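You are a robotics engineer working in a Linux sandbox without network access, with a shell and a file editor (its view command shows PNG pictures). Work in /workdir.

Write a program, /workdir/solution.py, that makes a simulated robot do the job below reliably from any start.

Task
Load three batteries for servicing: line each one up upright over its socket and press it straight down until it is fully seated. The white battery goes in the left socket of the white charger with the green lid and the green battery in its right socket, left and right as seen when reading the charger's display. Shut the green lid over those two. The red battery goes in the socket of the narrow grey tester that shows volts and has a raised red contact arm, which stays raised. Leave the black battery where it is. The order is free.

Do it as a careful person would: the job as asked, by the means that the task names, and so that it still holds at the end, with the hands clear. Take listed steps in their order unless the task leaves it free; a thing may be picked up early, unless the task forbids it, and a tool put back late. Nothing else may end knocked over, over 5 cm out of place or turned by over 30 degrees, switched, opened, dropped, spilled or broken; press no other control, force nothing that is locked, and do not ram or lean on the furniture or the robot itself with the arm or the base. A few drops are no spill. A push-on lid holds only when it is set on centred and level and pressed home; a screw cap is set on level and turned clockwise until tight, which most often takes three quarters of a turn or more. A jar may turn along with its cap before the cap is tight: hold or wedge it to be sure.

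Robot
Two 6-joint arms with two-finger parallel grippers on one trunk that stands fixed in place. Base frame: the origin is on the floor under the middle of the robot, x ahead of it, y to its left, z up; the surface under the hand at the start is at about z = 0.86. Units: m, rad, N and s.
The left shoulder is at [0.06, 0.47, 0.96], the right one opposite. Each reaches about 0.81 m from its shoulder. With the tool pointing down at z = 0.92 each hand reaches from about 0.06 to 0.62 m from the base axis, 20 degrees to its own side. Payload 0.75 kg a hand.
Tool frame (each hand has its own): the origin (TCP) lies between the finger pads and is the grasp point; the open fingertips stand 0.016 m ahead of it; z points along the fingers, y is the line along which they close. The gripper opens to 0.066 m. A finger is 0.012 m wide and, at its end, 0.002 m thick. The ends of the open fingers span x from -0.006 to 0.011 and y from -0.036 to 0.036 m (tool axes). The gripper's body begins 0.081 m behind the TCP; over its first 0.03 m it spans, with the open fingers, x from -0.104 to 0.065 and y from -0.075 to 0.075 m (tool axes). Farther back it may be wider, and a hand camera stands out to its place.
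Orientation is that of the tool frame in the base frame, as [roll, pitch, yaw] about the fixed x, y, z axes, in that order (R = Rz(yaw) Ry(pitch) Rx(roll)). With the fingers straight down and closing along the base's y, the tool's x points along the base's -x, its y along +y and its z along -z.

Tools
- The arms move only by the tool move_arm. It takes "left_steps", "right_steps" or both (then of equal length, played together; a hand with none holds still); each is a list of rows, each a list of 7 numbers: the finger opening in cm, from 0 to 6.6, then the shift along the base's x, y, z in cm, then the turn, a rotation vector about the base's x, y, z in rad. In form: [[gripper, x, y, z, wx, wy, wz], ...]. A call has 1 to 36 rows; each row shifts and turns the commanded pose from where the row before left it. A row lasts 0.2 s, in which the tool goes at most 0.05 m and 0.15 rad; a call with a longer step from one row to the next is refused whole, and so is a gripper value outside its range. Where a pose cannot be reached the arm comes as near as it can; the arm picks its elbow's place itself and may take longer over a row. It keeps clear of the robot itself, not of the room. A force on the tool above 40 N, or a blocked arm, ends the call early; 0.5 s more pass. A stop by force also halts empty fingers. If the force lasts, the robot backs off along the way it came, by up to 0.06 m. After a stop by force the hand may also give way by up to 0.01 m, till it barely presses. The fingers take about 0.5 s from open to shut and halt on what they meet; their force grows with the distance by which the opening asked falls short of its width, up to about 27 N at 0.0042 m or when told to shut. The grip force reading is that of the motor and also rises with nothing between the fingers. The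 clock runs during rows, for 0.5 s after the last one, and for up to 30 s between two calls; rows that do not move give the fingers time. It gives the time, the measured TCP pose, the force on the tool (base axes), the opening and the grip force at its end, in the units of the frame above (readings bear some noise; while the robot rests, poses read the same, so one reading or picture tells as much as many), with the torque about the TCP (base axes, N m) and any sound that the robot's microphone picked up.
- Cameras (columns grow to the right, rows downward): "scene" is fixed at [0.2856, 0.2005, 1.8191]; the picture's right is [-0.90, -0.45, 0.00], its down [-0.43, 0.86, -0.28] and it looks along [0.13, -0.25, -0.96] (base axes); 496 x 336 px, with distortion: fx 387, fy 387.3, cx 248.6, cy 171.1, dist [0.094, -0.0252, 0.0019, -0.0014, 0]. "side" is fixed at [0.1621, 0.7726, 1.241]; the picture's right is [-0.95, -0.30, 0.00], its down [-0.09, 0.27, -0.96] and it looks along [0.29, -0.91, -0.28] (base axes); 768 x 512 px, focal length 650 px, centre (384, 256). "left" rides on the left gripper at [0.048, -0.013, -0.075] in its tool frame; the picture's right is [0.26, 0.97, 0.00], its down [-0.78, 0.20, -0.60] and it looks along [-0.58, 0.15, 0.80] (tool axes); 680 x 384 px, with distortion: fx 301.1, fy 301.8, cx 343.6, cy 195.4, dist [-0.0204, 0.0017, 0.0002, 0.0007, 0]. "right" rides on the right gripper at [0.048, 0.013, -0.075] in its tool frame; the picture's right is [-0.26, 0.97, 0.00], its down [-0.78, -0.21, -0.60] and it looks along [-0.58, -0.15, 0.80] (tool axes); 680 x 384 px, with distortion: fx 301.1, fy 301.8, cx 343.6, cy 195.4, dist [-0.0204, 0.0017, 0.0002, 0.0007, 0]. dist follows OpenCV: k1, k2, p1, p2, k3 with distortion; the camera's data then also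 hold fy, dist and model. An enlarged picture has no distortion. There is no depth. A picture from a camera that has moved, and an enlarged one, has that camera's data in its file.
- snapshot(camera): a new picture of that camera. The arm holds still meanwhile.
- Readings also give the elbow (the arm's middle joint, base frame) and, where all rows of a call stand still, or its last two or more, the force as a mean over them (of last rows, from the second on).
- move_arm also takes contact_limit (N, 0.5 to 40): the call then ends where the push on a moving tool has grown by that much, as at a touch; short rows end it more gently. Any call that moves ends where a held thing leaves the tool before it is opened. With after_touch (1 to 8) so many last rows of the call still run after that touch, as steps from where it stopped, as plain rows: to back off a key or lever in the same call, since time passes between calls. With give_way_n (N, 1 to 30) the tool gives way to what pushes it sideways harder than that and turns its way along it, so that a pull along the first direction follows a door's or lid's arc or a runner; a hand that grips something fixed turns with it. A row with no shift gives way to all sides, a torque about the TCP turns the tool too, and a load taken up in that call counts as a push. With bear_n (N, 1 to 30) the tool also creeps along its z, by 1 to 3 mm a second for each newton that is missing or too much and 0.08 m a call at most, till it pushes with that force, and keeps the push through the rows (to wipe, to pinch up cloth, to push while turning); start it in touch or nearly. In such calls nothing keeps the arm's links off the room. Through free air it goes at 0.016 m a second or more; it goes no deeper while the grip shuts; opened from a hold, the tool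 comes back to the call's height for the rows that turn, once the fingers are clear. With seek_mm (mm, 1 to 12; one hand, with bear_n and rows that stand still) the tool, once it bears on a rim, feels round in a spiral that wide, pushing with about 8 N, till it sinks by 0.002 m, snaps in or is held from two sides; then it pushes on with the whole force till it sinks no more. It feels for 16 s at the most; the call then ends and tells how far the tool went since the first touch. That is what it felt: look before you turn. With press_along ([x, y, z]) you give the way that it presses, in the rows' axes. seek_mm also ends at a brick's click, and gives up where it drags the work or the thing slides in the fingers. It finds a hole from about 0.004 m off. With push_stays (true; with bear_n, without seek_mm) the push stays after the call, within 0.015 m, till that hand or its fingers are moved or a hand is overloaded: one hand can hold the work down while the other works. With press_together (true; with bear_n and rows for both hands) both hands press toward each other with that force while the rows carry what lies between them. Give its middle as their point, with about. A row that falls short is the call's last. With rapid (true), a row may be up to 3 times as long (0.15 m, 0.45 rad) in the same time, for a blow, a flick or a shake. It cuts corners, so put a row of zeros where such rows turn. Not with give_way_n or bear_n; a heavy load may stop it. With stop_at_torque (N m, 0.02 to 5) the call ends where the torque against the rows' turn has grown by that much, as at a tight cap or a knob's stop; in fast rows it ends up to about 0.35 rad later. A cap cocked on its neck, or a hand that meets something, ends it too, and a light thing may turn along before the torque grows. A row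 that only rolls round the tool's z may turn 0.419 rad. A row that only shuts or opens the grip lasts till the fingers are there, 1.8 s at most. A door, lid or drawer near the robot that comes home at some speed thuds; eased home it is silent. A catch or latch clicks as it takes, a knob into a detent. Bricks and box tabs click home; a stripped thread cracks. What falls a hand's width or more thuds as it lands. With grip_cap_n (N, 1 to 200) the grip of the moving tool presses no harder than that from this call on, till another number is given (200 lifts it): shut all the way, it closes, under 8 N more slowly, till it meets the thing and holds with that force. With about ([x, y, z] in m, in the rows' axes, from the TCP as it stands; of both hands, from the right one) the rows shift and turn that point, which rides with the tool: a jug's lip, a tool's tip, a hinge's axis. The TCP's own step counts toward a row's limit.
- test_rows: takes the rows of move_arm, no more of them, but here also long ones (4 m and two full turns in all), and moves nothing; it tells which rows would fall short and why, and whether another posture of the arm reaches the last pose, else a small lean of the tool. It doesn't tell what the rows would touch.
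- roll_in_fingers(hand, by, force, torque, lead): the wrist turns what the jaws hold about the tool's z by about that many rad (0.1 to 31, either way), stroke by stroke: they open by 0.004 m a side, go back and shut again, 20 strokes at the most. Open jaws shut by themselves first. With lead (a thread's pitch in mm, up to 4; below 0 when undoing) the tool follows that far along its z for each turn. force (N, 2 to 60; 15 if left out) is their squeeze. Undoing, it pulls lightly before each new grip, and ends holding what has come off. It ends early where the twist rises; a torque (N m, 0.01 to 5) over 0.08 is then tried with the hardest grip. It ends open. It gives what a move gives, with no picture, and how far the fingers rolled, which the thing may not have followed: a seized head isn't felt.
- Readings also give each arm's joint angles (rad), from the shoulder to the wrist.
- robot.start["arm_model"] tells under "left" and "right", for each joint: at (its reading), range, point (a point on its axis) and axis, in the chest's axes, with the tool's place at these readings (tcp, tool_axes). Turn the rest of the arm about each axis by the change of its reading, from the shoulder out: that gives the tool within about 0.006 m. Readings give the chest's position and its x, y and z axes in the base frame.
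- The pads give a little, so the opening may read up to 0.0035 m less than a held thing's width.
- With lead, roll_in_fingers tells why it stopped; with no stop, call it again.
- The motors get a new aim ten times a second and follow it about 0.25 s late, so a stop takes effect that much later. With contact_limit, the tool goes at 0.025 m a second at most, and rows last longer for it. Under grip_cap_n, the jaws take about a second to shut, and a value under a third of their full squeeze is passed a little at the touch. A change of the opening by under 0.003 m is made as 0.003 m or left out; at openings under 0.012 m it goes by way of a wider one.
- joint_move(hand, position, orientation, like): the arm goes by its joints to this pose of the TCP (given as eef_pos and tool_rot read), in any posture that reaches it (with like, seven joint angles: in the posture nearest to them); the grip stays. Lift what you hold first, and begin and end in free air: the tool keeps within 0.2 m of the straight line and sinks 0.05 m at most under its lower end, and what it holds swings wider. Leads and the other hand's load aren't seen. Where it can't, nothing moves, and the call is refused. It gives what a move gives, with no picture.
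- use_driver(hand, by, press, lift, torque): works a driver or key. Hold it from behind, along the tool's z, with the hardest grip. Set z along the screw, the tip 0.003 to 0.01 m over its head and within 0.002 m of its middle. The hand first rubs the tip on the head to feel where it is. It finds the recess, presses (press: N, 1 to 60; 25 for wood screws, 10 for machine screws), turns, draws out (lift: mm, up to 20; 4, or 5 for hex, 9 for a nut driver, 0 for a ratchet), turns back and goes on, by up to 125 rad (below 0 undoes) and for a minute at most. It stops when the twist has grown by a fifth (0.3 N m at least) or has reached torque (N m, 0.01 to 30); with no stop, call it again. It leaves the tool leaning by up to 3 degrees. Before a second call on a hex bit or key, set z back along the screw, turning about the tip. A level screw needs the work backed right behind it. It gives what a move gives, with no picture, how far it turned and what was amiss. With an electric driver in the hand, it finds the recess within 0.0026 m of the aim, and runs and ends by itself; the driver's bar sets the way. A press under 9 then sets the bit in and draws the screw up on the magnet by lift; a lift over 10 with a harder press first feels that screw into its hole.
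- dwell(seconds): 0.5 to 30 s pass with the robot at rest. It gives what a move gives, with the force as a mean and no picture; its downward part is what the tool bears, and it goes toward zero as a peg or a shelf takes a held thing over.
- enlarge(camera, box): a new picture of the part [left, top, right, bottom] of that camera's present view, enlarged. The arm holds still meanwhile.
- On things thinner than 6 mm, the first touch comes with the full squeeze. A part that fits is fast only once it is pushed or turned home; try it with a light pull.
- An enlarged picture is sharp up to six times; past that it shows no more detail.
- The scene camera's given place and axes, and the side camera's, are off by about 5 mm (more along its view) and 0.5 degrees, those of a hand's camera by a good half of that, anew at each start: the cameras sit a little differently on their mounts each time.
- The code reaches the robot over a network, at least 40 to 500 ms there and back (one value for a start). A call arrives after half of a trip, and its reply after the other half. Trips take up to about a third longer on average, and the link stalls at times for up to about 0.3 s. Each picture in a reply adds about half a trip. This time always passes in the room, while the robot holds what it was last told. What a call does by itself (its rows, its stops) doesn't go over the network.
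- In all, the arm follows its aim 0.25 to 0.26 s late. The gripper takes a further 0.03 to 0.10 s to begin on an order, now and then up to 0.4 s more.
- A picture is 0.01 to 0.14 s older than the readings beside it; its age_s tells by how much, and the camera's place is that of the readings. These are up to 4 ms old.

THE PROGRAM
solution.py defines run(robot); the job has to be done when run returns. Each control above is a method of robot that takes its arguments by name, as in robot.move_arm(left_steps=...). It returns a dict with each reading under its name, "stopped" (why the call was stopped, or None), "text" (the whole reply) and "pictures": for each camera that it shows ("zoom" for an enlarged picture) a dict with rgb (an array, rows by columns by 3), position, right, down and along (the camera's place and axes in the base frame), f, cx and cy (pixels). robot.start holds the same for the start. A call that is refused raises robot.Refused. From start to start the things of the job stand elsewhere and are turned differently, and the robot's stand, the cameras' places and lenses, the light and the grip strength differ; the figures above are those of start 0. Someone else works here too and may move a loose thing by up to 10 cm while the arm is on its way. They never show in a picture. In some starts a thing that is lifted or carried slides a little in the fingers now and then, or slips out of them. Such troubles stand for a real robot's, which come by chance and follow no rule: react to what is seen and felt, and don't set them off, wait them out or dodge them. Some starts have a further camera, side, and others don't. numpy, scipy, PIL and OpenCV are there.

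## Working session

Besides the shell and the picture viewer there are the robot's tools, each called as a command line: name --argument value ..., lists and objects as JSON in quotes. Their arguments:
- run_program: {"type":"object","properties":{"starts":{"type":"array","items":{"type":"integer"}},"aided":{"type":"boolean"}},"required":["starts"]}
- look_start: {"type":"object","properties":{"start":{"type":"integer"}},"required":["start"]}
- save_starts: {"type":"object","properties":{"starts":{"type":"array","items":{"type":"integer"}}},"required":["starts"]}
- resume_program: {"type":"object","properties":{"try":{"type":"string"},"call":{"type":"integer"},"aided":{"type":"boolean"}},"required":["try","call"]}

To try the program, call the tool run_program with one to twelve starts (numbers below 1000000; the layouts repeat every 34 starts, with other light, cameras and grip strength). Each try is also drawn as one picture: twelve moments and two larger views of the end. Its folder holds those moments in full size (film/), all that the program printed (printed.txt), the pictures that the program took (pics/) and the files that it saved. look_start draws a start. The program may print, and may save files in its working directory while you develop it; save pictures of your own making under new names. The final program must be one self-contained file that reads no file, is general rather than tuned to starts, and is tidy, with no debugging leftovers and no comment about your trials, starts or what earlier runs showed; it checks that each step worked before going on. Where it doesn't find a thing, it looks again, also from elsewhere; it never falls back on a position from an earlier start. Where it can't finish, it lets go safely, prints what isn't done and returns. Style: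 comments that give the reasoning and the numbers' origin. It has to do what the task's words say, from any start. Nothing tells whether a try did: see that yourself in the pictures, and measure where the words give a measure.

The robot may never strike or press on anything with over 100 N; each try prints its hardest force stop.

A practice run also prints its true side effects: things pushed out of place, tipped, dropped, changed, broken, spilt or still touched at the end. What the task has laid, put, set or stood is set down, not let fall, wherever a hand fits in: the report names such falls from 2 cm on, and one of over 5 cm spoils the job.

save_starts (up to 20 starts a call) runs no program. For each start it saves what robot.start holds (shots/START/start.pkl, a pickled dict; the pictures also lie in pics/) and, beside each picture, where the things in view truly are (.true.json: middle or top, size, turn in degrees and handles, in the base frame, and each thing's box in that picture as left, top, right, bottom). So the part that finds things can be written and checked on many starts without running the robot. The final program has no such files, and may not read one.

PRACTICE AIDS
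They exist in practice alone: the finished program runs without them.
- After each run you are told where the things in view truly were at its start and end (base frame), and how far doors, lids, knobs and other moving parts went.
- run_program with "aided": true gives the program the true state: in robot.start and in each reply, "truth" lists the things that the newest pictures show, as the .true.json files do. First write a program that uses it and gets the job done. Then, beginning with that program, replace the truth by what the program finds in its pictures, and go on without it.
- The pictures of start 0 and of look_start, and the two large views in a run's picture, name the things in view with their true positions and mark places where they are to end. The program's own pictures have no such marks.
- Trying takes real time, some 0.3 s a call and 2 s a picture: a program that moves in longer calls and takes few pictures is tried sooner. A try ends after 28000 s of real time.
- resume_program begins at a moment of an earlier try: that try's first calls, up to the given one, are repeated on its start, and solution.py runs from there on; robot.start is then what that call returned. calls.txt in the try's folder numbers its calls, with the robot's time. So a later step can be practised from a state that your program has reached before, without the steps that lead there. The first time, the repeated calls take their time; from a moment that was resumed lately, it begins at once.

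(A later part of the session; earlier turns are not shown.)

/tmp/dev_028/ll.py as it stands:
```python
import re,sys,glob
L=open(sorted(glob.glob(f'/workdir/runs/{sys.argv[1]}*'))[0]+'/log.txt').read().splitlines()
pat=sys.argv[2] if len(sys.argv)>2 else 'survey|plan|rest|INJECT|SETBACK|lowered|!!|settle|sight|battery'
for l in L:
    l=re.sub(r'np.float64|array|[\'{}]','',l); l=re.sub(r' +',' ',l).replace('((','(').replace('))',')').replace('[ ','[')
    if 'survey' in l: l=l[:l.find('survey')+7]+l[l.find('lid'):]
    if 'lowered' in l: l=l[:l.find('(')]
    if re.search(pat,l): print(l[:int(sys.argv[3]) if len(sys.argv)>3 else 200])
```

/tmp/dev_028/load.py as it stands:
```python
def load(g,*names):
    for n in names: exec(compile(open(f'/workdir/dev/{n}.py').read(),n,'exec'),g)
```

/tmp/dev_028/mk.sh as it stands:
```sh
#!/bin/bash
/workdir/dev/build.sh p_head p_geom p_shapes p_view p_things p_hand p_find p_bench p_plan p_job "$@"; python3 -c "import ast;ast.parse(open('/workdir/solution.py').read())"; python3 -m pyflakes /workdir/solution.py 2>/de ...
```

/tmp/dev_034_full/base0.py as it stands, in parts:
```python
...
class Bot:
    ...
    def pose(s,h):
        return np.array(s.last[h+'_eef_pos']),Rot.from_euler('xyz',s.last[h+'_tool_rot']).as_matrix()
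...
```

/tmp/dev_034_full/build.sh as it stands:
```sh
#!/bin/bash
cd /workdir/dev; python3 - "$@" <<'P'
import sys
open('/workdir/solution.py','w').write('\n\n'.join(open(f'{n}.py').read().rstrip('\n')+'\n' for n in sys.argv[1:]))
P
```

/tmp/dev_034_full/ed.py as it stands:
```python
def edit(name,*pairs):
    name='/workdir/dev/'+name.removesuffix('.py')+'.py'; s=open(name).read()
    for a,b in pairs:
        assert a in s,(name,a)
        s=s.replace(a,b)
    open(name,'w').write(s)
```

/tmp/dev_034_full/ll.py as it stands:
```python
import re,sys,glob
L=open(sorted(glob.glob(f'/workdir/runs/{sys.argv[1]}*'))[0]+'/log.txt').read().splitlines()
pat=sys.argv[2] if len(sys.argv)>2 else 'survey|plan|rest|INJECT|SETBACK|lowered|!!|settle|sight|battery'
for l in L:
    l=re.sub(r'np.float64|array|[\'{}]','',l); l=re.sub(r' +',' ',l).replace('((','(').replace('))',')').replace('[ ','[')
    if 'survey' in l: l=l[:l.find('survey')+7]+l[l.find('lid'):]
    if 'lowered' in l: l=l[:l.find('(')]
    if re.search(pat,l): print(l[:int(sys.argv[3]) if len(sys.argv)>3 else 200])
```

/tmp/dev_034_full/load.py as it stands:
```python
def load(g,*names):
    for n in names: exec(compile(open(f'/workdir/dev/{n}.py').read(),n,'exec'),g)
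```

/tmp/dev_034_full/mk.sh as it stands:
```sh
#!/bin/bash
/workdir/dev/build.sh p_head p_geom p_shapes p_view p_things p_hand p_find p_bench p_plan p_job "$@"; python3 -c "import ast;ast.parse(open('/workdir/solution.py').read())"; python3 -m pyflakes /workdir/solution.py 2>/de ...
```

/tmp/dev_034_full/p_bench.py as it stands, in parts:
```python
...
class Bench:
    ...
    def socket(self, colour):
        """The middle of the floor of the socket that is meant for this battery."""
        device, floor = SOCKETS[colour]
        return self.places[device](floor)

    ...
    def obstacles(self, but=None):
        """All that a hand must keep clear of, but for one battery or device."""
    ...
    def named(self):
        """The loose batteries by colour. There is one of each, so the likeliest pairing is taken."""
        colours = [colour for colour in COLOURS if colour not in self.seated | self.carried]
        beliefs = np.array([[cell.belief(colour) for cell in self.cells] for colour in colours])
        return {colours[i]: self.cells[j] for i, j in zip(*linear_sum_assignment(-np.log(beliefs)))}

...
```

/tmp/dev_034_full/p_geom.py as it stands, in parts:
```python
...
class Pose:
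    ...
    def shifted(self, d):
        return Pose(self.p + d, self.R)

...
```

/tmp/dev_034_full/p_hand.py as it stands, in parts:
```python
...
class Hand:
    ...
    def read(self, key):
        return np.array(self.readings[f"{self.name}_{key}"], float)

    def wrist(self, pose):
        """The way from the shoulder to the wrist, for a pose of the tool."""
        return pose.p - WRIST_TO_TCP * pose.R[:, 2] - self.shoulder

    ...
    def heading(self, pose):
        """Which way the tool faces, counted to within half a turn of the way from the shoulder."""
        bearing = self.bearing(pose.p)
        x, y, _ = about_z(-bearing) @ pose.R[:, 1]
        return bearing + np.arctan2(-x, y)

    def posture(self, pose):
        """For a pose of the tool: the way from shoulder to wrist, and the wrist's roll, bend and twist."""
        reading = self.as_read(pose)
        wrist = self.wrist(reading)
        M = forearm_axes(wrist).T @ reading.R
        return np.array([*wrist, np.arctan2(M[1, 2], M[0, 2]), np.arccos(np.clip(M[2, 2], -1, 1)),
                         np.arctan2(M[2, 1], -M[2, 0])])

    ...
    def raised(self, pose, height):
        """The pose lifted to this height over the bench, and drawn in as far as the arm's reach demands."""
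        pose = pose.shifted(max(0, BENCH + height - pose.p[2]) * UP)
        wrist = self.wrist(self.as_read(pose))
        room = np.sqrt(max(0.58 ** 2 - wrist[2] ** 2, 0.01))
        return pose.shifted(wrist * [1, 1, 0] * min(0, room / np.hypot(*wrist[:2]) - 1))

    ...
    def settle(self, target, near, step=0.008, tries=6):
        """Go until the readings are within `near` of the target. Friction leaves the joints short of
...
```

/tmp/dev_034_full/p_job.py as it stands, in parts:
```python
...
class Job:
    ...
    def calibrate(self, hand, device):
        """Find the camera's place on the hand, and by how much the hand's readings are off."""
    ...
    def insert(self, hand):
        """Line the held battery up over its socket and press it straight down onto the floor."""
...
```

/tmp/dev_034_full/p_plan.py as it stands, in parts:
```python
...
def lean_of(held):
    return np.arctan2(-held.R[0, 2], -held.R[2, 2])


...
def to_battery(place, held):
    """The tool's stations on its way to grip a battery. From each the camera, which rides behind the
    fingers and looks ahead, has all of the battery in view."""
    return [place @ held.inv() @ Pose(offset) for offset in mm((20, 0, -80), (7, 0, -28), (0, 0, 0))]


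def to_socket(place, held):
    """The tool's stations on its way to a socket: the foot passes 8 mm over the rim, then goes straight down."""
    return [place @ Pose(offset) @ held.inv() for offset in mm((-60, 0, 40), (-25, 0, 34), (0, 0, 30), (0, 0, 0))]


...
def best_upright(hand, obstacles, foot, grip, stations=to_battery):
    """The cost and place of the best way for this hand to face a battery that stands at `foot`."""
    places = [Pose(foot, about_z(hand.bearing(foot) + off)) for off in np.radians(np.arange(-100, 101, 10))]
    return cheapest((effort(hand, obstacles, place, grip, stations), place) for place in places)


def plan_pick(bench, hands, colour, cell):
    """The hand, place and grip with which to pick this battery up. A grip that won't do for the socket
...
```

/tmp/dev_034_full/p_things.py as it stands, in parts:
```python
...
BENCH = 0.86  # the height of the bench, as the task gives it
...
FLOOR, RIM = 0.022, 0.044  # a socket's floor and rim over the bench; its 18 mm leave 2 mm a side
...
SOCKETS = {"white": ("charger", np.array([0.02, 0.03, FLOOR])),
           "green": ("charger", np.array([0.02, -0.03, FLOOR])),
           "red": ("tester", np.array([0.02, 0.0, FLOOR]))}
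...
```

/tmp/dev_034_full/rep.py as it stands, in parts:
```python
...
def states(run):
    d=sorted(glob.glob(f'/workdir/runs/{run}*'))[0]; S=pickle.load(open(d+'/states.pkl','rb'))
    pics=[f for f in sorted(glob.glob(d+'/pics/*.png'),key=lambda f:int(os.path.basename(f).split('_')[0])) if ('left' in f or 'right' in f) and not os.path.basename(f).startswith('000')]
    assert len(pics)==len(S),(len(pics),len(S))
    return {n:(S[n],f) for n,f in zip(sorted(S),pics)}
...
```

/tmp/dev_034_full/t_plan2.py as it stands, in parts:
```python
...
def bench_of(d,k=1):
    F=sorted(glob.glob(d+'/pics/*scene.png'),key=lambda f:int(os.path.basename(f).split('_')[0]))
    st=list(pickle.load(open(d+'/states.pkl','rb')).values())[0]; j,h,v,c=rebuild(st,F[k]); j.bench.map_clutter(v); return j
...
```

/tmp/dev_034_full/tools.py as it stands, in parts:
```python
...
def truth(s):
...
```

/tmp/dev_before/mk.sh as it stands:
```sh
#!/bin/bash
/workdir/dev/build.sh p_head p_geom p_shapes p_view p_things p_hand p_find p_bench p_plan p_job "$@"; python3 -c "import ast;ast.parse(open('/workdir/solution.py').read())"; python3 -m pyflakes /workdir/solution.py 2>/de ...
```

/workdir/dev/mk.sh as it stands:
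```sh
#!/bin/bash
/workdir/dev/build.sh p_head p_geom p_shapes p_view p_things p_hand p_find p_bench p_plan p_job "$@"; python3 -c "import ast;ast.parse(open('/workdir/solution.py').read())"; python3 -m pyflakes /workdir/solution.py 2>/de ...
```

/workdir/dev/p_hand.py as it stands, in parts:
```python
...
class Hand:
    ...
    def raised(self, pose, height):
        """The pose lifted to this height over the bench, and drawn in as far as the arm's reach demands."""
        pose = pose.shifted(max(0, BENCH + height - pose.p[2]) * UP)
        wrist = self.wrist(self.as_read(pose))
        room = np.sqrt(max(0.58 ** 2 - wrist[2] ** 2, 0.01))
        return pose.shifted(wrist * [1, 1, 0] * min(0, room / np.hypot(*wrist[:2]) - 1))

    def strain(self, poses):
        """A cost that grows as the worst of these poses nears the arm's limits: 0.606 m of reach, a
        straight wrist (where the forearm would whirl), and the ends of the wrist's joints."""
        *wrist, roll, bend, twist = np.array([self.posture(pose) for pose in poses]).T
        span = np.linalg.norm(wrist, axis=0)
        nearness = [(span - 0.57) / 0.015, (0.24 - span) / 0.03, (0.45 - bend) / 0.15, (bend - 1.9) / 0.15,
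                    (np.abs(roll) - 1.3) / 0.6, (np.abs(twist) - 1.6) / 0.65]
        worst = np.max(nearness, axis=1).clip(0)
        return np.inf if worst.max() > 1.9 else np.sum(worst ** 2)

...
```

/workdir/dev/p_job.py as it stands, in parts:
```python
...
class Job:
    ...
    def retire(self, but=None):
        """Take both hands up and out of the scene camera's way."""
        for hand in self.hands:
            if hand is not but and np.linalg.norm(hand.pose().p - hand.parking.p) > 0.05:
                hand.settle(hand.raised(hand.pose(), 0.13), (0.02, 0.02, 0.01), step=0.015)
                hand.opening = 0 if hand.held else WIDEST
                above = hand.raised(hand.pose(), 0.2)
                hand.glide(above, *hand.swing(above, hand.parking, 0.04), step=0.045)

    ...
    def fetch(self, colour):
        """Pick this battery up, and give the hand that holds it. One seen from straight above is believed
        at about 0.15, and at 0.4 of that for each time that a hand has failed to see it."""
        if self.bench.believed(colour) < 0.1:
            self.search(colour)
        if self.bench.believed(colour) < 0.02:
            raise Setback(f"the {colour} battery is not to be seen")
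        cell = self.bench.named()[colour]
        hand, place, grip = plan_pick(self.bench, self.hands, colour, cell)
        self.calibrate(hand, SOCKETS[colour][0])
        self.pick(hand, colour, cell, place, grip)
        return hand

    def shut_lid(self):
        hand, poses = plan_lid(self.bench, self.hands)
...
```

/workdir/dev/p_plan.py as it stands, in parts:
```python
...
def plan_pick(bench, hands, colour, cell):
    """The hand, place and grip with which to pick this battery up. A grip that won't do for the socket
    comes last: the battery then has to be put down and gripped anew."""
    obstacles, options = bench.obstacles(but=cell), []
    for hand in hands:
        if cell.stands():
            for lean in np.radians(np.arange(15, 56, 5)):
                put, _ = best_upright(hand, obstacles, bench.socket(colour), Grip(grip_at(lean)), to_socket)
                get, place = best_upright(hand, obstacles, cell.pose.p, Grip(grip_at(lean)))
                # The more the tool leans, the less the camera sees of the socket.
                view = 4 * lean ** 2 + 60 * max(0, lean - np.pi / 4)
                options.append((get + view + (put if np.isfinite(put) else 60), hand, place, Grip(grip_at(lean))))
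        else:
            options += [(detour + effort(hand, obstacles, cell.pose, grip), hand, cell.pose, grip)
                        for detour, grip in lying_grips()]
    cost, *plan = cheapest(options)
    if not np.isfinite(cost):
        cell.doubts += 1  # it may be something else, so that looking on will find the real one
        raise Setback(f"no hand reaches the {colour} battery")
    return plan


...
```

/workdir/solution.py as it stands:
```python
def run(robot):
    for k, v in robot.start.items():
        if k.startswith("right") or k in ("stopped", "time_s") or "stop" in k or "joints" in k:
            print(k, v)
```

```bash
cd /workdir; dev/mk.sh; cat > dev/span.py <<'E'
import pickle,glob,numpy as np,collections,sys
rows=[];per=collections.defaultdict(list)
for f in sorted(glob.glob('runs/*/calls.pkl')):
    try: C=pickle.load(open(f,'rb'))
    except Exception as e: continue
    if not C: continue
    for k,a,r in C:
        if k!='move_arm': continue
        for h in('left','right'):
            if h+'_steps' in a:
                e=r[h+'_joint angles'][3]; F=np.linalg.norm(r[h+'_contact_force']); s=np.sqrt(.3059**2+.09+2*.3059*.3*np.cos(e))
                rows.append((s,F,bool(r['stopped']))); per[f.split('/')[1]].append((s,F,r[h+'_eef_pos'][2],r[h+'_finger_gap']))
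rows=np.array(rows)
for lo in np.arange(.50,.606,.005):
    m=(rows[:,0]>=lo)&(rows[:,0]<lo+.005)
    if m.any(): print(f'{lo:.3f} n={m.sum():4d} F50={np.median(rows[m,1]):.0f} F95={np.percentile(rows[m,1],95):.0f} max={rows[m,1].max():.0f} stops={rows[m,2].sum():.0f}')
for k,v in per.items():
    v=np.array(v); low=v[(v[:,2]<.97)&(v[:,3]<.02)]
    if len(low) and low[:,0].max()>.57: print(k,f'span {v[:,0].max():.3f} low {low[:,0].max():.3f} F {v[:,1].max():.0f}')
E
python3 dev/span.py
```

```text
0.500 n= 515 F50=15 F95=27 max=29 stops=1
0.505 n= 503 F50=15 F95=27 max=31 stops=0
0.510 n= 372 F50=19 F95=28 max=33 stops=2
0.515 n= 337 F50=21 F95=28 max=31 stops=0
0.520 n= 442 F50=16 F95=29 max=32 stops=1
0.525 n= 528 F50=17 F95=29 max=33 stops=1
0.530 n= 593 F50=16 F95=28 max=33 stops=0
0.535 n= 781 F50=13 F95=29 max=34 stops=0
0.540 n= 779 F50=14 F95=30 max=35 stops=1
0.545 n= 730 F50=15 F95=31 max=36 stops=0
0.550 n= 530 F50=15 F95=32 max=37 stops=1
0.555 n= 350 F50=18 F95=32 max=37 stops=0
0.560 n= 188 F50=21 F95=34 max=38 stops=0
0.565 n= 137 F50=21 F95=35 max=37 stops=0
0.570 n=  75 F50=26 F95=35 max=38 stops=1
0.575 n=  21 F50=21 F95=36 max=37 stops=0
0.580 n=  16 F50=26 F95=35 max=36 stops=0
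0.585 n=   7 F50=29 F95=32 max=33 stops=0
0.590 n=  11 F50=27 F95=33 max=35 stops=0
0.595 n=  12 F50=12 F95=19 max=19 stops=0
0.600 n=  73 F50=7 F95=13 max=16 stops=0
0.605 n= 176 F50=14 F95=26 max=35 stops=6
014_start3 span 0.576 low 0.576 F 38
014_start5 span 0.592 low 0.574 F 37
017_start961 span 0.601 low 0.583 F 33
018_start214 span 0.603 low 0.603 F 30
018_start39 span 0.606 low 0.605 F 37
019_start282762 span 0.576 low 0.576 F 35
019_start621910 span 0.573 low 0.571 F 32
026_start13 span 0.578 low 0.578 F 36
027_start4 span 0.577 low 0.570 F 36
030_start255584 span 0.593 low 0.593 F 37
033_start5 span 0.575 low 0.575 F 36
035_start247786 span 0.571 low 0.571 F 38
```

```bash
cd /workdir; ls dev; cat dev/p_bench.py | head -120; ls shots | head -50 | tr '\n' ' '
```

```text
aim.py
an1.py
an2.py
bak1
base0.py
batfit.py
build.sh
cand_026.py
cand_028.py
cand_034.py
cc.py
ed.py
fing.py
fing2.py
fing3.py
fitdims.py
genfit.py
good_012.py
good_014.py
good_015.py
good_019.py
good_024.py
inj.sh
j1.py
j2.py
jj.py
kin.py
lg.sh
ll.py
load.py
lying.py
mk.sh
mont.py
p_bench.py
p_debug.py
p_find.py
p_geom.py
p_hand.py
p_head.py
p_job.py
p_plan.py
p_shapes.py
p_things.py
p_view.py
rep.py
span.py
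sum.py
sv.sh
t2.py
t3.py
t4.py
t_bench.py
t_find.py
t_ly.py
t_plan.py
t_plan2.py
t_plan3.py
t_rest.py
t_seat.py
t_seat2.py
t_seat3.py
t_sock.py
t_top.py
t_vote.py
t_zoom.py
tl.py
tools.py
x1.py
x2.py
x3.py
x4.py
x5.py
# ----------------------------------------------------------------------------------------------
# What is on the bench. Places are as the scene camera gives them: all off by the same few
# millimetres, which each hand takes up when its own camera sights a thing.
# ----------------------------------------------------------------------------------------------
SPOTS = [0.5, 0, BENCH] + grid((0.27, 0.62, 0), 0.0025)  # the part of the bench that a hand can reach
# The known things, points on all things, and the height under which no part of a hand may go.
Obstacles = collections.namedtuple("Obstacles", "shapes points ground")


class Bench:
    def __init__(self, robot):
        self.robot = robot
        self.places = {"charger": None, "tester": None}
        self.lid = LID_OPEN
        self.cells = []  # the batteries that rest on the bench, or have fallen onto a device
        self.seated, self.carried = set(), set()  # the colours of the others
        self.tops = {}  # for each device and stage of the job, its first picture and its place then
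        self.upset = False  # whether anything has gone wrong, so that a battery may have fallen
        self.clutter = self.free = np.zeros((0, 3))  # points in other things, and on the bare bench

    def socket(self, colour):
        """The middle of the floor of the socket that is meant for this battery."""
        device, floor = SOCKETS[colour]
        return self.places[device](floor)

    def shapes(self, device):
        """A device and the batteries seated in it, in its own frame."""
        shapes = charger_shapes() + lid_shapes(self.lid) if device == "charger" else tester_shapes()
        for colour in self.seated:
            if SOCKETS[colour][0] == device:
                shapes += placed(battery_shapes(colour), Pose(SOCKETS[colour][1]))
        return shapes

    def scenery(self, but=None):
        return [shape for device, place in self.places.items() if device != but
                for shape in placed(self.shapes(device), place)]

    def loose(self, but=None):
        return [shape for colour, cell in self.named().items() if cell is not but
                for shape in placed(battery_shapes(colour), cell.pose)]

    def obstacles(self, but=None):
        """All that a hand must keep clear of, but for one battery or device."""
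        things = [placed(self.shapes(device), place) for device, place in self.places.items() if device != but]
        things += [placed(battery_shapes("black"), cell.pose) for cell in self.cells if cell is not but]
        points = np.vstack([self.clutter, *(skin(shapes, 0.005) for shapes in things)])
        # The fingertips may come down to what that battery rests on, so whatever is no higher is left out.
        ground = but.ground if but in self.cells else BENCH
        return Obstacles([shape for shapes in things for shape in shapes
                          if shape.pose(shape.hull)[:, 2].max() > ground + 0.002],
                         cKDTree(points[points[:, 2] > ground + 0.003]), ground)

    def vacant(self, colour):
        """Spots with 5 cm of bare bench all round, those in front of this battery's socket first."""
        spots = self.free[self.obstacles().points.query(self.free)[0] > 0.05]
        return spots[np.argsort(np.linalg.norm(spots - self.socket(colour) + [0.18, 0, 0], axis=1))[:450:15]]

    def named(self):
        """The loose batteries by colour. There is one of each, so the likeliest pairing is taken."""
        colours = [colour for colour in COLOURS if colour not in self.seated | self.carried]
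        beliefs = np.array([[cell.belief(colour) for cell in self.cells] for colour in colours])
        return {colours[i]: self.cells[j] for i, j in zip(*linear_sum_assignment(-np.log(beliefs)))}

    def believed(self, colour):
        cell = self.named().get(colour)
        return cell.belief(colour) if cell else 0.0

    def add(self, cells, earlier=()):
        """Take in batteries just found. What was learnt `earlier` of one in the same place still holds.
        Votes are not summed, since the same view only repeats its own errors."""
        for cell in cells:
            for twin in [*self.cells, *earlier]:
                if np.linalg.norm(twin.middle() - cell.middle()) < 2 * CELL_RADIUS:
                    cell.votes, cell.doubts = np.maximum(cell.votes, twin.votes), twin.doubts
                    if twin in self.cells:
                        self.cells.remove(twin)
                    break
            self.cells.append(cell)

    def survey(self):
        """Look the bench over with the scene camera."""
        view, strays = take(self.robot, "scene"), []
        for device in self.places:
            self.locate(view, device)
            zoom = self.enlarge(view, view.pixels(view.given.inv()(self.places[device](RIM * UP))))
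            if device == "tester" or self.lid == LID_OPEN:
                self.check_sockets(zoom, device)
            strays += self.check_top(zoom, device)
        self.count_cells(view, strays)
        self.map_clutter(view)

    def locate(self, view, device):
        fit = find_device(view, view.given, self.shapes(device), self.places[device])
        if device == "charger" and fit.pose:
            lid = find_lid(view, view.given.inv() @ fit.pose)
            if lid != self.lid:
                self.lid = lid
                fit = find_device(view, view.given, self.shapes(device), fit.pose)
        if fit.share < 0.4:
            raise Setback(f"the {device} is not to be seen")
        self.places[device] = fit.pose

    def enlarge(self, view, pixel):
        """The part of the scene camera's view round this pixel, enlarged fourfold."""
        width = view.size // 4
        corner = np.clip(pixel - width / 2, 0, view.size - width)
        return take(self.robot, "scene", [*corner, *(corner + width)])

    def check_sockets(self, zoom, device):
        """A socket is black inside and out. The cap of a battery in it shows over twice as bright."""
        place, light = zoom.given.inv() @ self.places[device], zoom.rgb.max(2)
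        for colour, (owner, floor) in SOCKETS.items():
            if owner == device:
                socket = zoom.cover([socket_shape(colour).placed(place)])
                battery = placed(battery_shapes(colour), place @ Pose(floor))
                cap, rim = socket & zoom.cover(battery[2:]), socket & ~zoom.cover(battery)
                filled = light[cap].mean() > 1.6 * np.median(light[rim])
                self.seated = self.seated | {colour} if filled else self.seated - {colour}

    def check_top(self, zoom, device):
0 1 10 11 12 13 14 15 16 17 18 19 2 20 21 22 23 24 25 26 27 28 29 3 30 31 32 33 4 5 6 7 8 9 
```

```bash
cd /workdir; sed -i 's/np.cos(e))/np.cos(e-.197))/; s/np.arange(.50,.606,.005)/np.arange(.53,.606,.005)/; s/low\[:,0\].max()>.57:/low[:,0].max()>.58:/' dev/span.py; python3 dev/span.py; cat dev/t_plan3.py; cat dev/t_plan.py | head -60
```

```text
0.530 n= 591 F50=14 F95=26 max=28 stops=2
0.535 n= 587 F50=16 F95=27 max=33 stops=1
0.540 n= 430 F50=19 F95=28 max=33 stops=1
0.545 n= 451 F50=18 F95=28 max=32 stops=0
0.550 n= 630 F50=16 F95=29 max=32 stops=2
0.555 n= 699 F50=17 F95=29 max=33 stops=0
0.560 n= 929 F50=13 F95=29 max=34 stops=0
0.565 n=1000 F50=14 F95=31 max=35 stops=1
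0.570 n= 756 F50=15 F95=31 max=37 stops=1
0.575 n= 519 F50=17 F95=32 max=37 stops=0
0.580 n= 229 F50=21 F95=34 max=38 stops=0
0.585 n= 158 F50=23 F95=35 max=37 stops=0
0.590 n=  35 F50=23 F95=37 max=38 stops=1
0.595 n=  20 F50=23 F95=33 max=36 stops=0
0.600 n= 191 F50=14 F95=30 max=35 stops=5
0.605 n=  83 F50=7 F95=16 max=19 stops=1
014_start28 span 0.583 low 0.583 F 36
014_start3 span 0.592 low 0.592 F 38
014_start5 span 0.602 low 0.591 F 37
015_start214 span 0.581 low 0.581 F 30
015_start39 span 0.585 low 0.585 F 34
015_start742 span 0.583 low 0.583 F 35
017_start961 span 0.606 low 0.596 F 33
018_start109 span 0.601 low 0.582 F 34
018_start214 span 0.606 low 0.606 F 30
018_start39 span 0.606 low 0.606 F 37
019_start282762 span 0.592 low 0.592 F 35
019_start621910 span 0.590 low 0.588 F 32
019_start796870 span 0.583 low 0.583 F 32
019_start965857 span 0.581 low 0.581 F 31
020_start3 span 0.590 low 0.584 F 35
021_start11 span 0.581 low 0.581 F 34
022_start11 span 0.583 low 0.582 F 32
023_start1 span 0.602 low 0.581 F 34
023_start28 span 0.582 low 0.582 F 33
025_start1 span 0.584 low 0.583 F 33
026_start13 span 0.593 low 0.593 F 36
026_start28 span 0.583 low 0.583 F 37
027_start28 span 0.590 low 0.581 F 34
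027_start4 span 0.593 low 0.588 F 36
030_start255584 span 0.602 low 0.602 F 37
033_start255584 span 0.587 low 0.587 F 33
033_start5 span 0.591 low 0.591 F 36
035_start247786 span 0.588 low 0.588 F 38
import sys; sys.argv=['','none']
exec(open('/workdir/dev/t_plan2.py').read())
import re
from multiprocessing import Pool
def one(d):
    j=bench_of(d); B=j.bench; o=[]; old=re.findall(r'plan (\w+) (\w+) lean (\S+) heading (\S+)',open(d+'/log.txt').read()); old={c:f'{h[0]}{l}/{hd}' for c,h,l,hd in old[::-1]}
    for col in ('white','green','red'):
        t=time.time(); cell=B.named()[col]; hand,place,g=plan_pick(B,j.hands,col,cell); tt=time.time()-t
        c,pl=best_upright(hand,B.obstacles(but=cell),B.socket(col),g,to_socket)
        new=f"{hand.name[0]}{np.degrees(lean_of(g.held)):.0f}/{np.degrees(hand.heading(place@g.held.inv())):.0f}"
        o.append(f"{old.get(col)}>{new} c{c:.0f} room {room(B,cell,to_battery(place,g.held),ROOMY):.0f},{room(B,cell,to_socket(pl,g.held),ROOMY):.0f}")
        B.cells.remove(cell); B.seated.add(col)
    return d[-8:]+' '+' | '.join(o)+f' {tt:.1f}s'
with Pool(2) as p: print('\n'.join(p.map(one,sorted(glob.glob('/workdir/runs/01[59]*')))))
import sys,time; sys.path.insert(0,'/workdir/dev')
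from load import load; load(globals(),'p_head','p_geom','p_shapes','p_view','p_things','p_hand','p_find','p_bench','p_plan','tools')
print(len(HAND_POINTS))
st=pickle.load(open('shots/0/start.pkl','rb')); H=[Hand(None,st,n) for n in('left','right')]
for h in H: print(h.posture(h.pose()),st[h.name+'_joint angles'])
for s in map(int,sys.argv[1:]):
    T=truth(s); B=Bench(None); c=T['charger']; B.places=dict(charger=Pose(c),tester=Pose(T['tester']))
    B.cells=[Cell(Pose(T[k]),1,np.eye(4)[i]*300) for i,k in enumerate(COLOURS)]
    blocks=[box((-.177,-.107),(-.48,-.195),(0,.15),DARK),box((.04,.3),(.17,.42),(0,.15),DARK),box((-.245,-.1),(.435,.535),(0,.15),DARK)]
    true=[Rod(.029,(.05,.11),DARK,pose=Pose(c+[-.142,y,0])) for y in(-.24,-.335)]
    B.clutter=np.vstack([(lambda P:P[b.gap(P)<.001])(b.middle()+grid((.15,.15,.08),.01))+c for b in blocks])
    out=[]; t=time.time()
    for col in('white','green','red'):
        cell=B.named()[col]; hand,held,hd=plan_load(B,H,col,cell); O=B.obstacles(but=cell)
        lean=np.degrees(np.arccos(-held.R[2,2])); P=stations(cell.pose.p,hd,held,TO_BATTERY)
        fine=skin(hand_shapes(.04),.004); known=B.scenery()+true+[x for k in B.cells if k is not cell for x in placed(battery_shapes('black'),k.pose)]
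        cl=min(gaps(known,p(fine)).min() for p in P)
        put,h2=best_heading(hand,O,B.socket(col),held,TO_SOCKET); Q=stations(B.socket(col),h2,held,TO_SOCKET)
        out.append(f"{col[0]}:{hand.name[0]} l{lean:.0f} h{np.degrees(hd):.0f} cr{crowding(O,P):.1f} st{hand.strain(P):.1f} cl{cl*1000:.0f} | h{np.degrees(h2):.0f} cr{crowding(O,Q):.1f} sp{max(hand.posture(q)[0] for q in Q):.3f}")
        B.cells.remove(cell); B.seated.add(col)
    print(s,c[:2],' ;; '.join(out),round(time.time()-t))
```

```bash
cd /workdir; python3 - <<'E'
import pickle,numpy as np
C=pickle.load(open('runs/035_start247786/calls.pkl','rb'))
for n in (38,45,50,60,66,125,135):
    k,a,r=C[n-1]; print(n,r['right_eef_pos'],np.degrees(r['right_tool_rot']).round(1),r['right_joint angles'])
E
python3 dev/ll.py 035_start247786 'sight|mount' 200 | head -20; cat dev/t_plan2.py; python3 - <<'E'
import sys; sys.path.insert(0,'/workdir/dev')
from load import load; load(globals(),'p_head','p_geom','p_shapes','p_view','p_things','p_hand','p_find','p_bench','p_plan','tools')
for s in range(34):
    T=truth(s); print(s,np.round(T['charger'][:2],3),np.round(T['tester'][:2],3),end=' | ')
E
```

```text
38 [0.6159, -0.0687, 0.9638] [-178.3   44.7 -172.5] [0.752, 0.881, 0.0, 0.686, -0.545, 0.986, 0.798]
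45 [0.6178, -0.0682, 0.9605] [-178.3   44.9 -172.3] [0.75, 0.888, 0.0, 0.686, -0.548, 0.976, 0.799]
50 [0.6178, -0.0692, 0.9342] [-178.7   45.4 -172.6] [0.749, 0.883, 0.0, 0.787, -0.592, 0.885, 0.871]
60 [0.6181, -0.0685, 0.935] [-178.6   45.4 -172.5] [0.749, 0.888, 0.0, 0.777, -0.588, 0.892, 0.864]
66 [0.617, -0.0684, 0.9329] [-179.1   45.3 -173.2] [0.75, 0.887, 0.0, 0.784, -0.592, 0.888, 0.88]
125 [0.6165, -0.1289, 0.9331] [-179.8   35.9 -167.1] [0.62, 0.744, 0.0, 0.981, -0.307, 0.853, 0.529]
135 [0.6178, -0.1292, 0.9293] [-179.9   36.1 -167.1] [0.618, 0.747, 0.0, 0.986, -0.307, 0.84, 0.531]
[17] mount right 0.78/145 d=[-1.3 2.7 2.5] r=[-0.2 0.1 0.2]
[17] sight right charger 0.92/271 d=[-5.2 -12.5 -0.2] r=[-0.3 0.4 -1.9]
[33] sight right charger 0.93/159 d=[0.7 0.4 0.5] r=[0.2 0.3 0.5]
[36] sight right charger 0.83/178 d=[0.3 0.2 0.2] r=[-0. 0.1 -0. ]
[40] sight right charger 0.69/171 d=[0.5 0.3 0.3] r=[0.1 0.1 0.1]
[111] sight right charger 0.86/162 d=[2.7 0.3 1.2] r=[-0.5 0.2 -0.4]
[114] sight right charger 0.82/178 d=[0.7 0.2 0.1] r=[0. 0. -0.2]
[117] sight right charger 0.69/163 d=[0.5 0.1 0.2] r=[0. -0. -0.1]
[158] mount left 0.86/138 d=[0.7 -2.8 -0.6] r=[0.1 -0.1 -0.1]
[158] sight left tester 0.89/215 d=[-6.1 -8.8 0.2] r=[0.3 -0.9 2.3]
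[175] sight left tester 0.86/155 d=[1. 1.1 -1.2] r=[0.3 -0.2 0.2]
[179] sight left tester 0.89/147 d=[0.2 0.3 0.3] r=[-0.1 0.2 -0.1]
[182] sight left tester 0.91/154 d=[0.1 0.2 0.3] r=[0. -0. -0.1]
[222] sight right charger 0.56/223 d=[-1.7 -0.9 -2.8] r=[-0.9 0.1 -1.1]
[229] sight right charger 0.55/225 d=[-1.1 -1.1 0.9] r=[0. -0.3 -0.3]
exec(open('/workdir/dev/rep.py').read())
def bench_of(d,k=1):
    F=sorted(glob.glob(d+'/pics/*scene.png'),key=lambda f:int(os.path.basename(f).split('_')[0]))
    st=list(pickle.load(open(d+'/states.pkl','rb')).values())[0]; j,h,v,c=rebuild(st,F[k]); j.bench.map_clutter(v); return j
def room(B,cell,poses,op): return gaps(B.obstacles(but=cell).shapes,np.vstack([p(finger_points(op)) for p in poses[-2:]])).min()*1000
def put(hand,P):
    hand.readings=dict(hand.readings); hand.readings[hand.name+'_eef_pos']=P.p; hand.readings[hand.name+'_tool_rot']=Rotation.from_matrix(P.R).as_euler('xyz')
def check_route(hand,B,a,b):
    put(hand,a); c=route(hand,B.obstacles(),b); sw=hand.swing(*c,.04); P=np.array([hand.posture(p) for p in sw])
    st=max(max(np.linalg.norm(q.p-p.p),np.linalg.norm(turn_of(q.R@p.R.T))/3) for p,q in zip([c[0]]+sw,sw))
    pts=HAND_POINTS
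    return f"h{(c[1].p[2]-BENCH)*100:.0f} n{len(sw)} s{st:.3f} span{np.linalg.norm(P[:,:3],axis=1).max():.3f} b{P[:,4].min():.1f}-{P[:,4].max():.1f} d{B.obstacles().points.query([p(pts) for p in sw])[0].min()*1000:.0f}"
if sys.argv[1]=='std':
  for d in sorted(glob.glob('/workdir/runs/01[45]*')):
    j=bench_of(d); B=j.bench; o=[]
    for col in ('white','green','red'):
        t=time.time(); cell=B.named()[col]; hand,place,g=plan_pick(B,j.hands,col,cell); tt=time.time()-t
        c,pl=best_upright(hand,B.obstacles(but=cell),B.socket(col),g,to_socket)
        r=f"{hand.name[0]}{np.degrees(lean_of(g.held)):.0f}/{np.degrees(hand.heading(place@g.held.inv())):.0f}>{np.degrees(hand.heading(pl@g.held.inv())):.0f} room {room(B,cell,to_battery(place,g.held),ROOMY):.0f},{room(B,cell,to_socket(pl,g.held),ROOMY):.0f}"
        B.cells.remove(cell); hand.held=g.held
        o.append(r+' '+check_route(hand,B,to_battery(place,g.held)[-1].shifted(.05*UP),to_socket(pl,g.held)[0])); hand.held=None
        B.seated.add(col)
    print(d[-8:],' | '.join(o),f'{tt:.1f}s',flush=True)
elif sys.argv[1]=='ly':
  j=bench_of(glob.glob('/workdir/runs/'+sys.argv[2]+'*')[0]); B=j.bench
  cell=B.named()['white']; B.cells.remove(cell); c=B.places['charger'].p; rng=np.random.default_rng(1); n=0
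  while n<int(sys.argv[3]):
        xy=rng.uniform([-.25,-.16],[.05,.3]); a=rng.uniform(0,360)
        cell=Cell(Pose(c+[*xy,CELL_RADIUS],about_z(np.radians(a))@about_y(np.pi/2))@Pose(-MIDDLE),1,np.eye(4)[0]*300)
        dist=B.obstacles().points.query(cell.pose(np.outer([0.005,.025,.045],UP)))[0].min()
        if dist<.006 or dist>.03 and rng.random()<.6 or gaps(B.scenery(),cell.middle()[None])[0]<0 or cell.middle()[0]<.31: continue
        n+=1; B.cells.append(cell); t=time.time(); o=f"{np.round(cell.middle()[:2],2)} {a:.0f} dist {dist*1000:.0f}"
        try:
            hand,place,g=plan_pick(B,j.hands,'white',cell); e=effort(hand,B.obstacles(but=cell),place,g); B.cells.remove(cell)
            o+=f" {hand.name[0]} lean {np.degrees(lean_of(g.held)):.0f} op {g.opening} at {g.held.inv()(TIP)[2]*1000:.0f} e{e:.0f}"
            hand.held,hand.colour=g.held,'white'; r=plan_rest(B,hand)
            o+=f" {'UP' if r.R[2,2]>.5 else 'lay'}({r.p[0]:.2f},{r.p[1]:.2f}) "+check_route(hand,B,to_battery(place,g.held)[-1].shifted(.05*UP),to_battery(r,g.held)[-1].shifted(.03*UP))
        except Setback as e:
            o+=f' {e}'
            if cell in B.cells: B.cells.remove(cell)
        for h in j.hands: h.held=None
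        print(o,f'{time.time()-t:.0f}s',flush=True)
0 [0.55 0.  ] [0.45 0.17] | 1 [0.55 0.  ] [0.45 0.17] | 2 [ 0.55 -0.1 ] [0.45 0.07] | 3 [ 0.55 -0.05] [0.45 0.12] | 4 [ 0.55 -0.15] [0.45 0.02] | 5 [0.55 0.  ] [0.45 0.17] | 6 [ 0.55 -0.15] [0.45 0.02] | 7 [ 0.55 -0.05] [0.45 0.12] | 8 [ 0.55 -0.1 ] [0.45 0.07] | 9 [ 0.55 -0.05] [0.45 0.12] | 10 [ 0.55 -0.05] [0.45 0.12] | 11 [ 0.6  -0.15] [0.5  0.02] | 12 [ 0.55 -0.05] [0.45 0.12] | 13 [ 0.6  -0.15] [0.5  0.02] | 14 [ 0.55 -0.1 ] [0.45 0.07] | 15 [ 0.55 -0.15] [0.45 0.02] | 16 [0.55 0.  ] [0.45 0.17] | 17 [ 0.55 -0.1 ] [0.45 0.07] | 18 [ 0.55 -0.05] [0.45 0.12] | 19 [ 0.55 -0.05] [0.45 0.12] | 20 [ 0.55 -0.05] [0.45 0.12] | 21 [ 0.55 -0.1 ] [0.45 0.07] | 22 [ 0.55 -0.15] [0.45 0.02] | 23 [ 0.55 -0.15] [0.45 0.02] | 24 [ 0.55 -0.15] [0.45 0.02] | 25 [ 0.55 -0.1 ] [0.45 0.07] | 26 [ 0.55 -0.15] [0.45 0.02] | 27 [ 0.55 -0.15] [0.45 0.02] | 28 [ 0.6 -0.1] [0.5  0.07] | 29 [ 0.55 -0.1 ] [0.45 0.07] | 30 [ 0.55 -0.2 ] [ 0.45 -0.03] | 31 [ 0.55 -0.1 ] [0.45 0.07] | 32 [ 0.55 -0.1 ] [0.45 0.07] | 33 [ 0.55 -0.1 ] [0.45 0.07] | 
```

```bash
cd /workdir; cat dev/rep.py; cat > dev/t_span.py <<'E'
import sys; sys.argv=['','none']+sys.argv[1:]
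exec(open('/workdir/dev/t_plan2.py').read())
from multiprocessing import Pool
def one(d):
    try: j=bench_of(d)
    except Exception as e: return d+' '+repr(e)
    B=j.bench; o=[]
    for col in ('white','green','red'):
        if col not in B.named(): continue
        cell=B.named()[col]; hand,place,g=plan_pick(B,j.hands,col,cell)
        c,pl=best_upright(hand,B.obstacles(but=cell),B.socket(col),g,to_socket)
        sp=lambda P:max(np.linalg.norm(hand.posture(p)[:3]) for p in P)
        O=B.obstacles(but=cell); dd=lambda P:O.points.query([p(HAND_POINTS) for p in P])[0].min()*1000
        S=to_socket(pl,g.held); P=to_battery(place,g.held)
        o.append(f"{hand.name[0]}{np.degrees(lean_of(g.held)):.0f} {np.degrees(hand.heading(place@g.held.inv())):3.0f}>{np.degrees(hand.heading(pl@g.held.inv())):3.0f} sp{sp(P)*1000:.0f},{sp(S)*1000:.0f} d{dd(P):2.0f},{dd(S):2.0f}")
        B.cells.remove(cell); B.seated.add(col)
    return f"{int(d.split('start')[1])%34:2d} "+' | '.join(o)
D={}
for d in sorted(glob.glob('/workdir/runs/*/states.pkl')):
    d=os.path.dirname(d); n=int(d.split('start')[1])%34
    if int(os.path.basename(d)[:3])>=14 and len(glob.glob(d+'/pics/*scene.png'))>3: D[n]=d
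with Pool(2) as p: print('\n'.join(p.map(one,[D[n] for n in sorted(D)])))
E
time python3 dev/t_span.py
```

```text
import sys,time; sys.path.insert(0,'/workdir/dev')
from load import load; load(globals(),'p_head','p_geom','p_shapes','p_view','p_things','p_hand','p_find','p_bench','p_plan','p_job','tools')
class R0: start=pickle.load(open('/workdir/shots/0/start.pkl','rb'))
def states(run):
    d=sorted(glob.glob(f'/workdir/runs/{run}*'))[0]; S=pickle.load(open(d+'/states.pkl','rb'))
    pics=[f for f in sorted(glob.glob(d+'/pics/*.png'),key=lambda f:int(os.path.basename(f).split('_')[0])) if ('left' in f or 'right' in f) and not os.path.basename(f).startswith('000')]
    assert len(pics)==len(S),(len(pics),len(S))
    return {n:(S[n],f) for n,f in zip(sorted(S),pics)}
def rebuild(st,f):
    j=Job(R0); h=[h for h in j.hands if h.name==st['hand']][0]; P=Pose(*st['pose']); h.readings=dict(h.readings)
    h.readings[h.name+'_eef_pos']=P.p; h.readings[h.name+'_tool_rot']=Rotation.from_matrix(P.R).as_euler('xyz'); h.readings[h.name+'_finger_gap']=st['gap']
    h.colour=st.get('colour') or next(iter(st['carried']),None); h.mount=Pose(*st['mount']); h.held=st['held'] and Pose(*st['held']); b=j.bench; b.places={d:Pose(*p) for d,p in st['places'].items()}; b.seated=set(st['seated']); b.carried=set(st['carried']); b.lid=st.get('lid',LID_OPEN)
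    cells={c:Cell(Pose(*p),1,np.eye(4)[COLOURS.index(c)]*300) for c,p in st['cells'].items()}; b.cells=list(cells.values())
    v=View(loadpic(f)); h.look=lambda:v
    return j,h,v,cells
LAST=[]
_t=track
def track(view,shapes,guesses,shifts,sigma,others=(),*a,**k):
    f=_t(view,shapes,guesses,shifts,sigma,others,*a,**k); LAST.append((f,placed(shapes,f.pose),others)); return f
def crop(v,im,shapes,up,half=(110,90)):
    c=np.mean([v.pixels(s.middle()) for s in shapes],0); c=np.clip(c,half,v.size-half).astype(int)
    return im[(c[1]-half[1])*up:(c[1]+half[1])*up,(c[0]-half[0])*up:(c[0]+half[0])*up]
 0 l40  -7>-10 sp513,580 d22,14 | r45 -53> 11 sp585,581 d21,14 | l15 -11> -5 sp397,500 d55,13
 1 l40 -30>-11 sp468,578 d32,14 | r40   7> 11 sp389,578 d29,14 | l15 -18> -7 sp396,498 d25,13
 2 r35  44>  8 sp450,572 d24,14 | r25  28>  4 sp427,569 d26,14 | l15  -7>-14 sp428,564 d26,13
 3 r45  11> 11 sp537,570 d22,13 | r30 -35>  7 sp516,576 d23,14 | l15 -22>-11 sp437,536 d43,13
 4 r30  25>  4 sp411,575 d29,14 | r20  37> -0 sp381,575 d42,14 | l25 -40>-16 sp420,569 d31,13
 5 l40 -18>-11 sp493,579 d22,14 | r45 143> 11 sp585,571 d24,14 | l15 -36> -6 sp458,499 d20,13
 6 r30  48>  4 sp327,564 d21,14 | r20  40> -1 sp445,564 d42,14 | l25  50>-17 sp529,572 d23,13
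 7 r45  69> 11 sp452,573 d24,13 | r45 -71>  7 sp561,538 d 4,15 | l15 -25>-11 sp424,534 d30,13
 8 r40  26>  8 sp472,571 d24,14 | r30 -48>  4 sp463,567 d21,14 | l15 -65>-13 sp438,567 d23,13
 9 r45  27> 11 sp464,577 d25,14 | r35  22>  7 sp440,569 d25,14 | l20  55>-21 sp406,518 d22,13
10 r45 -23> 12 sp563,577 d16,13 | r35 -64>  8 sp523,568 d 8,14 | l15 -26>-10 sp351,526 d62,13
11 r40  22>  3 sp472,579 d29,14 | r30 -79>  9 sp555,570 d15,14 | l30 -68>-13 sp509,573 d20,13
12 r40  38> 11 sp469,580 d33,14 | r30  -0>  7 sp432,574 d31,14 | l15 -23>-12 sp468,538 d28,13
13 r40   7>  2 sp470,578 d24,14 | r30 -47>  7 sp457,570 d24,14 | l35 -24>-14 sp430,573 d85,13
14 r35  69>  8 sp523,576 d22,14 | r25 107>  4 sp439,572 d16,14 | l15 -25>-14 sp469,562 d44,13
15 r30  41>  4 sp415,565 d35,14 | r20  22> -1 sp413,566 d31,14 | l30  40> -7 sp504,572 d26,13
16 l45 -72>-11 sp447,573 d33,14 | r40  52> 11 sp407,586 d14,14 | l15 -45> -6 sp372,507 d23,13
17 r35  42>  8 sp466,569 d31,14 | r25 116>  4 sp467,566 d19,14 | l15 -24>-15 sp407,561 d60,13
18 r40  75> 12 sp508,578 d24,13 | r30 -26>  8 sp488,570 d29,14 | l15   5>-12 sp419,530 d29,13
19 r45 -13> 12 sp534,572 d20,13 | r30  38>  8 sp385,578 d25,14 | l20  43>-21 sp385,507 d24,13
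20 r45  25> 12 sp503,585 d22,13 | r35 -41>  8 sp507,575 d26,14 | l15 -21> -9 sp411,525 d45,13
21 r40  -3>  8 sp475,571 d20,14 | r30   3>  4 sp416,566 d21,14 | l15 -18>-13 sp470,564 d47,13
26 r30  50>  4 sp398,573 d25,14 | r20  49> -0 sp365,573 d21,14 | l25  21>-17 sp418,570 d20,13
28 r45  16>  5 sp473,574 d25,15 | r30  25> 11 sp430,577 d33,14 | l25  43>-12 sp433,568 d20,13
30 r20  93>  0 sp534,570 d18,14 | r15  21>  5 sp421,556 d24,14 | l35  10>-20 sp425,572 d22,13
real	2m16.737s
user	4m21.116s
sys	0m2.222s
```

```bash
cd /workdir; cat dev/ed.py | head -20; python3 - <<'E'
import sys; sys.path.insert(0,'dev')
from ed import edit
edit('p_hand',
('''        """A cost that grows as the worst of these poses nears the arm's limits: 0.606 m of reach, a
        straight wrist (where the forearm would whirl), and the ends of the wrist's joints."""
''','''        """A cost that grows as the worst of these poses nears the arm's limits: 0.606 m of reach, a
        straight wrist (where the forearm would whirl), and the ends of the wrist's joints. Reach weighs
        most: from 0.59 m on, the joints' friction alone reads as the 40 N that stop the arm."""
'''),
('''nearness = [(span - 0.57) / 0.015,''','''nearness = [(span - 0.555) / 0.023,'''),
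('''else np.sum(worst ** 2)''','''else worst ** 2 @ [3, 1, 1, 1, 1, 1]'''),
('''max(0.58 ** 2 - wrist[2] ** 2''','''max(0.57 ** 2 - wrist[2] ** 2'''))
edit('p_plan',('''60 * max(0, lean - np.pi / 4)''','''25 * max(0, lean - np.pi / 4)'''))
edit('p_job',
('''        hand, place, grip = plan_pick(self.bench, self.hands, colour, cell)
        self.calibrate(hand, SOCKETS[colour][0])
''','''        hand, place, grip = plan_pick(self.bench, self.hands, colour, cell)
        if not hand.calibrated:
            # The arm may turn out to have 2 cm farther to reach than was thought, which calls for more lean.
            self.calibrate(hand, SOCKETS[colour][0])
            hand, place, grip = plan_pick(self.bench, [hand], colour, cell)
'''),
('''> 0.05:
                hand.settle(hand.raised(''','''> 0.05:
                # A battery that is held within a socket comes straight out first, or it would drag the device.
                depth = BENCH + RIM + 0.008 - (hand.pose() @ hand.held).p[2] if hand.held else 0
                if depth > 0:
                    hand.settle(hand.pose().shifted(depth * UP), (0.01, 0.01, 0.004))
                hand.settle(hand.raised('''))
E
grep -n "^RIM\|RIM =\|FLOOR" dev/p_things.py | head -3; dev/mk.sh; awk 'length>120' solution.py
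cat >> dev/t_span.py <<'E'
E
sed -i 's/    return f"{int(d.split/    hand,L=plan_lid(B,j.hands); o.append(f"lid {hand.name[0]} {np.degrees(hand.heading(L[0])):.0f} {np.degrees(np.arccos(-L[0].R[2,2])):.0f} sp{sp(L)*1000:.0f}")\n    return f"{int(d.split/' dev/t_span.py; time python3 dev/t_span.py
```

```text
def edit(name,*pairs):
    name='/workdir/dev/'+name.removesuffix('.py')+'.py'; s=open(name).read()
    for a,b in pairs:
        assert a in s,(name,a)
        s=s.replace(a,b)
    open(name,'w').write(s)
10:FLOOR, RIM = 0.022, 0.044  # a socket's floor and rim over the bench; its 18 mm leave 2 mm a side
14:SOCKETS = {"white": ("charger", np.array([0.02, 0.03, FLOOR])),
15:           "green": ("charger", np.array([0.02, -0.03, FLOOR])),
 0 l45  -7>-10 sp503,566 d22,15 | r50 -43> 11 sp549,568 d15,14 | l15 -11> -5 sp397,500 d55,13 | lid r 36 50 sp587
 1 l45 -30>-11 sp454,565 d33,14 | r45  17> 11 sp360,564 d25,14 | l15 -18> -7 sp396,498 d25,13 | lid r 36 50 sp570
 2 r40  34>  8 sp442,558 d26,14 | r30  18>  4 sp415,554 d31,14 | l20  -7>-14 sp411,549 d26,13 | lid r 42 40 sp560
 3 r45  11> 11 sp537,570 d22,13 | r35 -35>  7 sp511,561 d27,14 | l15 -22>-11 sp437,536 d43,13 | lid r 42 45 sp562
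 4 r35  25>  4 sp395,560 d24,14 | r25  37> -0 sp364,559 d42,14 | l30 -40>-16 sp403,554 d32,13 | lid r 42 40 sp553
 5 l45 -18>-11 sp480,565 d22,14 | r40  53> 21 sp408,574 d15, 9 | l15 -36> -6 sp458,499 d20,13 | lid r 36 50 sp577
 6 r35  68>  4 sp327,549 d22,14 | r25  40> -1 sp427,549 d37,14 | l30  40>-17 sp501,556 d20,13 | lid r 42 40 sp542
 7 r45  69> 21 sp452,561 d24,10 | r45 -71>  7 sp561,538 d 4,15 | l15 -25>-11 sp424,534 d30,13 | lid r 43 45 sp567
 8 r45  26>  8 sp458,557 d22,15 | r35 -48>  4 sp461,552 d21,14 | l20 -55>-13 sp418,552 d21,13 | lid r 42 45 sp556
 9 r45  27> 21 sp464,564 d25,10 | r40  22>  7 sp424,554 d26,14 | l20  55>-21 sp406,518 d22,13 | lid r 36 45 sp565
10 r45 -23> 22 sp563,565 d16, 9 | r40 -64>  8 sp528,554 d 8,14 | l15 -26>-10 sp351,526 d62,13 | lid r 36 45 sp564
11 r45  12>  3 sp472,566 d26,15 | r35 -79>  9 sp560,554 d14,14 | l35 -68>-13 sp494,558 d21,13 | lid r 36 45 sp564
12 r45  38> 11 sp454,566 d32,14 | r35  -0>  7 sp420,559 d31,14 | l15 -23>-12 sp468,538 d28,13 | lid r 42 45 sp560
13 r45 -13>  2 sp496,564 d23,15 | r35 -37>  7 sp423,554 d22,14 | l40 -14>-14 sp421,559 d84,13 | lid r 42 50 sp558
14 r40  69>  8 sp508,562 d23,14 | r30 137>  4 sp505,557 d19,14 | l20 -25>-14 sp452,546 d44,13 | lid r 48 45 sp552
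15 r35  31>  4 sp404,550 d31,14 | r25  22> -1 sp395,550 d31,14 | l35  30> -7 sp469,559 d22,13 | lid r 42 40 sp545
16 l45 -72>-11 sp447,573 d33,14 | r40  52> 21 sp407,574 d14,10 | l15 -45> -6 sp372,507 d23,13 | lid r 36 50 sp578
17 r40  32>  8 sp457,555 d24,14 | r30 126>  4 sp487,551 d21,14 | l20 -24>-15 sp389,545 d53,13 | lid r 42 40 sp556
18 r45  75> 12 sp493,564 d25,13 | r35 -26>  8 sp479,555 d29,14 | l15   5>-12 sp419,530 d29,13 | lid r 42 45 sp556
19 r45 -13> 12 sp534,572 d20,13 | r35  28>  8 sp375,563 d23,14 | l20  43>-21 sp385,507 d24,13 | lid r 42 45 sp563
20 r45  25> 22 sp503,572 d22, 9 | r40 -31>  8 sp473,561 d21,14 | l15 -21> -9 sp411,525 d45,13 | lid r 48 50 sp565
21 r45 -23>  8 sp523,557 d19,15 | r35  -7>  4 sp420,551 d21,14 | l20 -18>-13 sp452,548 d57,13 | lid r 42 45 sp554
26 r35  40>  4 sp383,558 d19,14 | r25  39> -0 sp346,558 d22,14 | l30  21>-17 sp409,554 d23,13 | lid r 42 40 sp551
28 r45  16> 15 sp473,561 d25,12 | r35  25> 11 sp413,560 d33,14 | l30  43>-12 sp428,553 d20,13 | lid r 42 50 sp560
30 r25  93>  0 sp523,555 d19,14 | r15  21>  5 sp421,556 d24,14 | l40  10>-20 sp416,557 d30,13 | lid r 43 45 sp511
real	2m16.725s
user	4m22.593s
sys	0m2.171s
```

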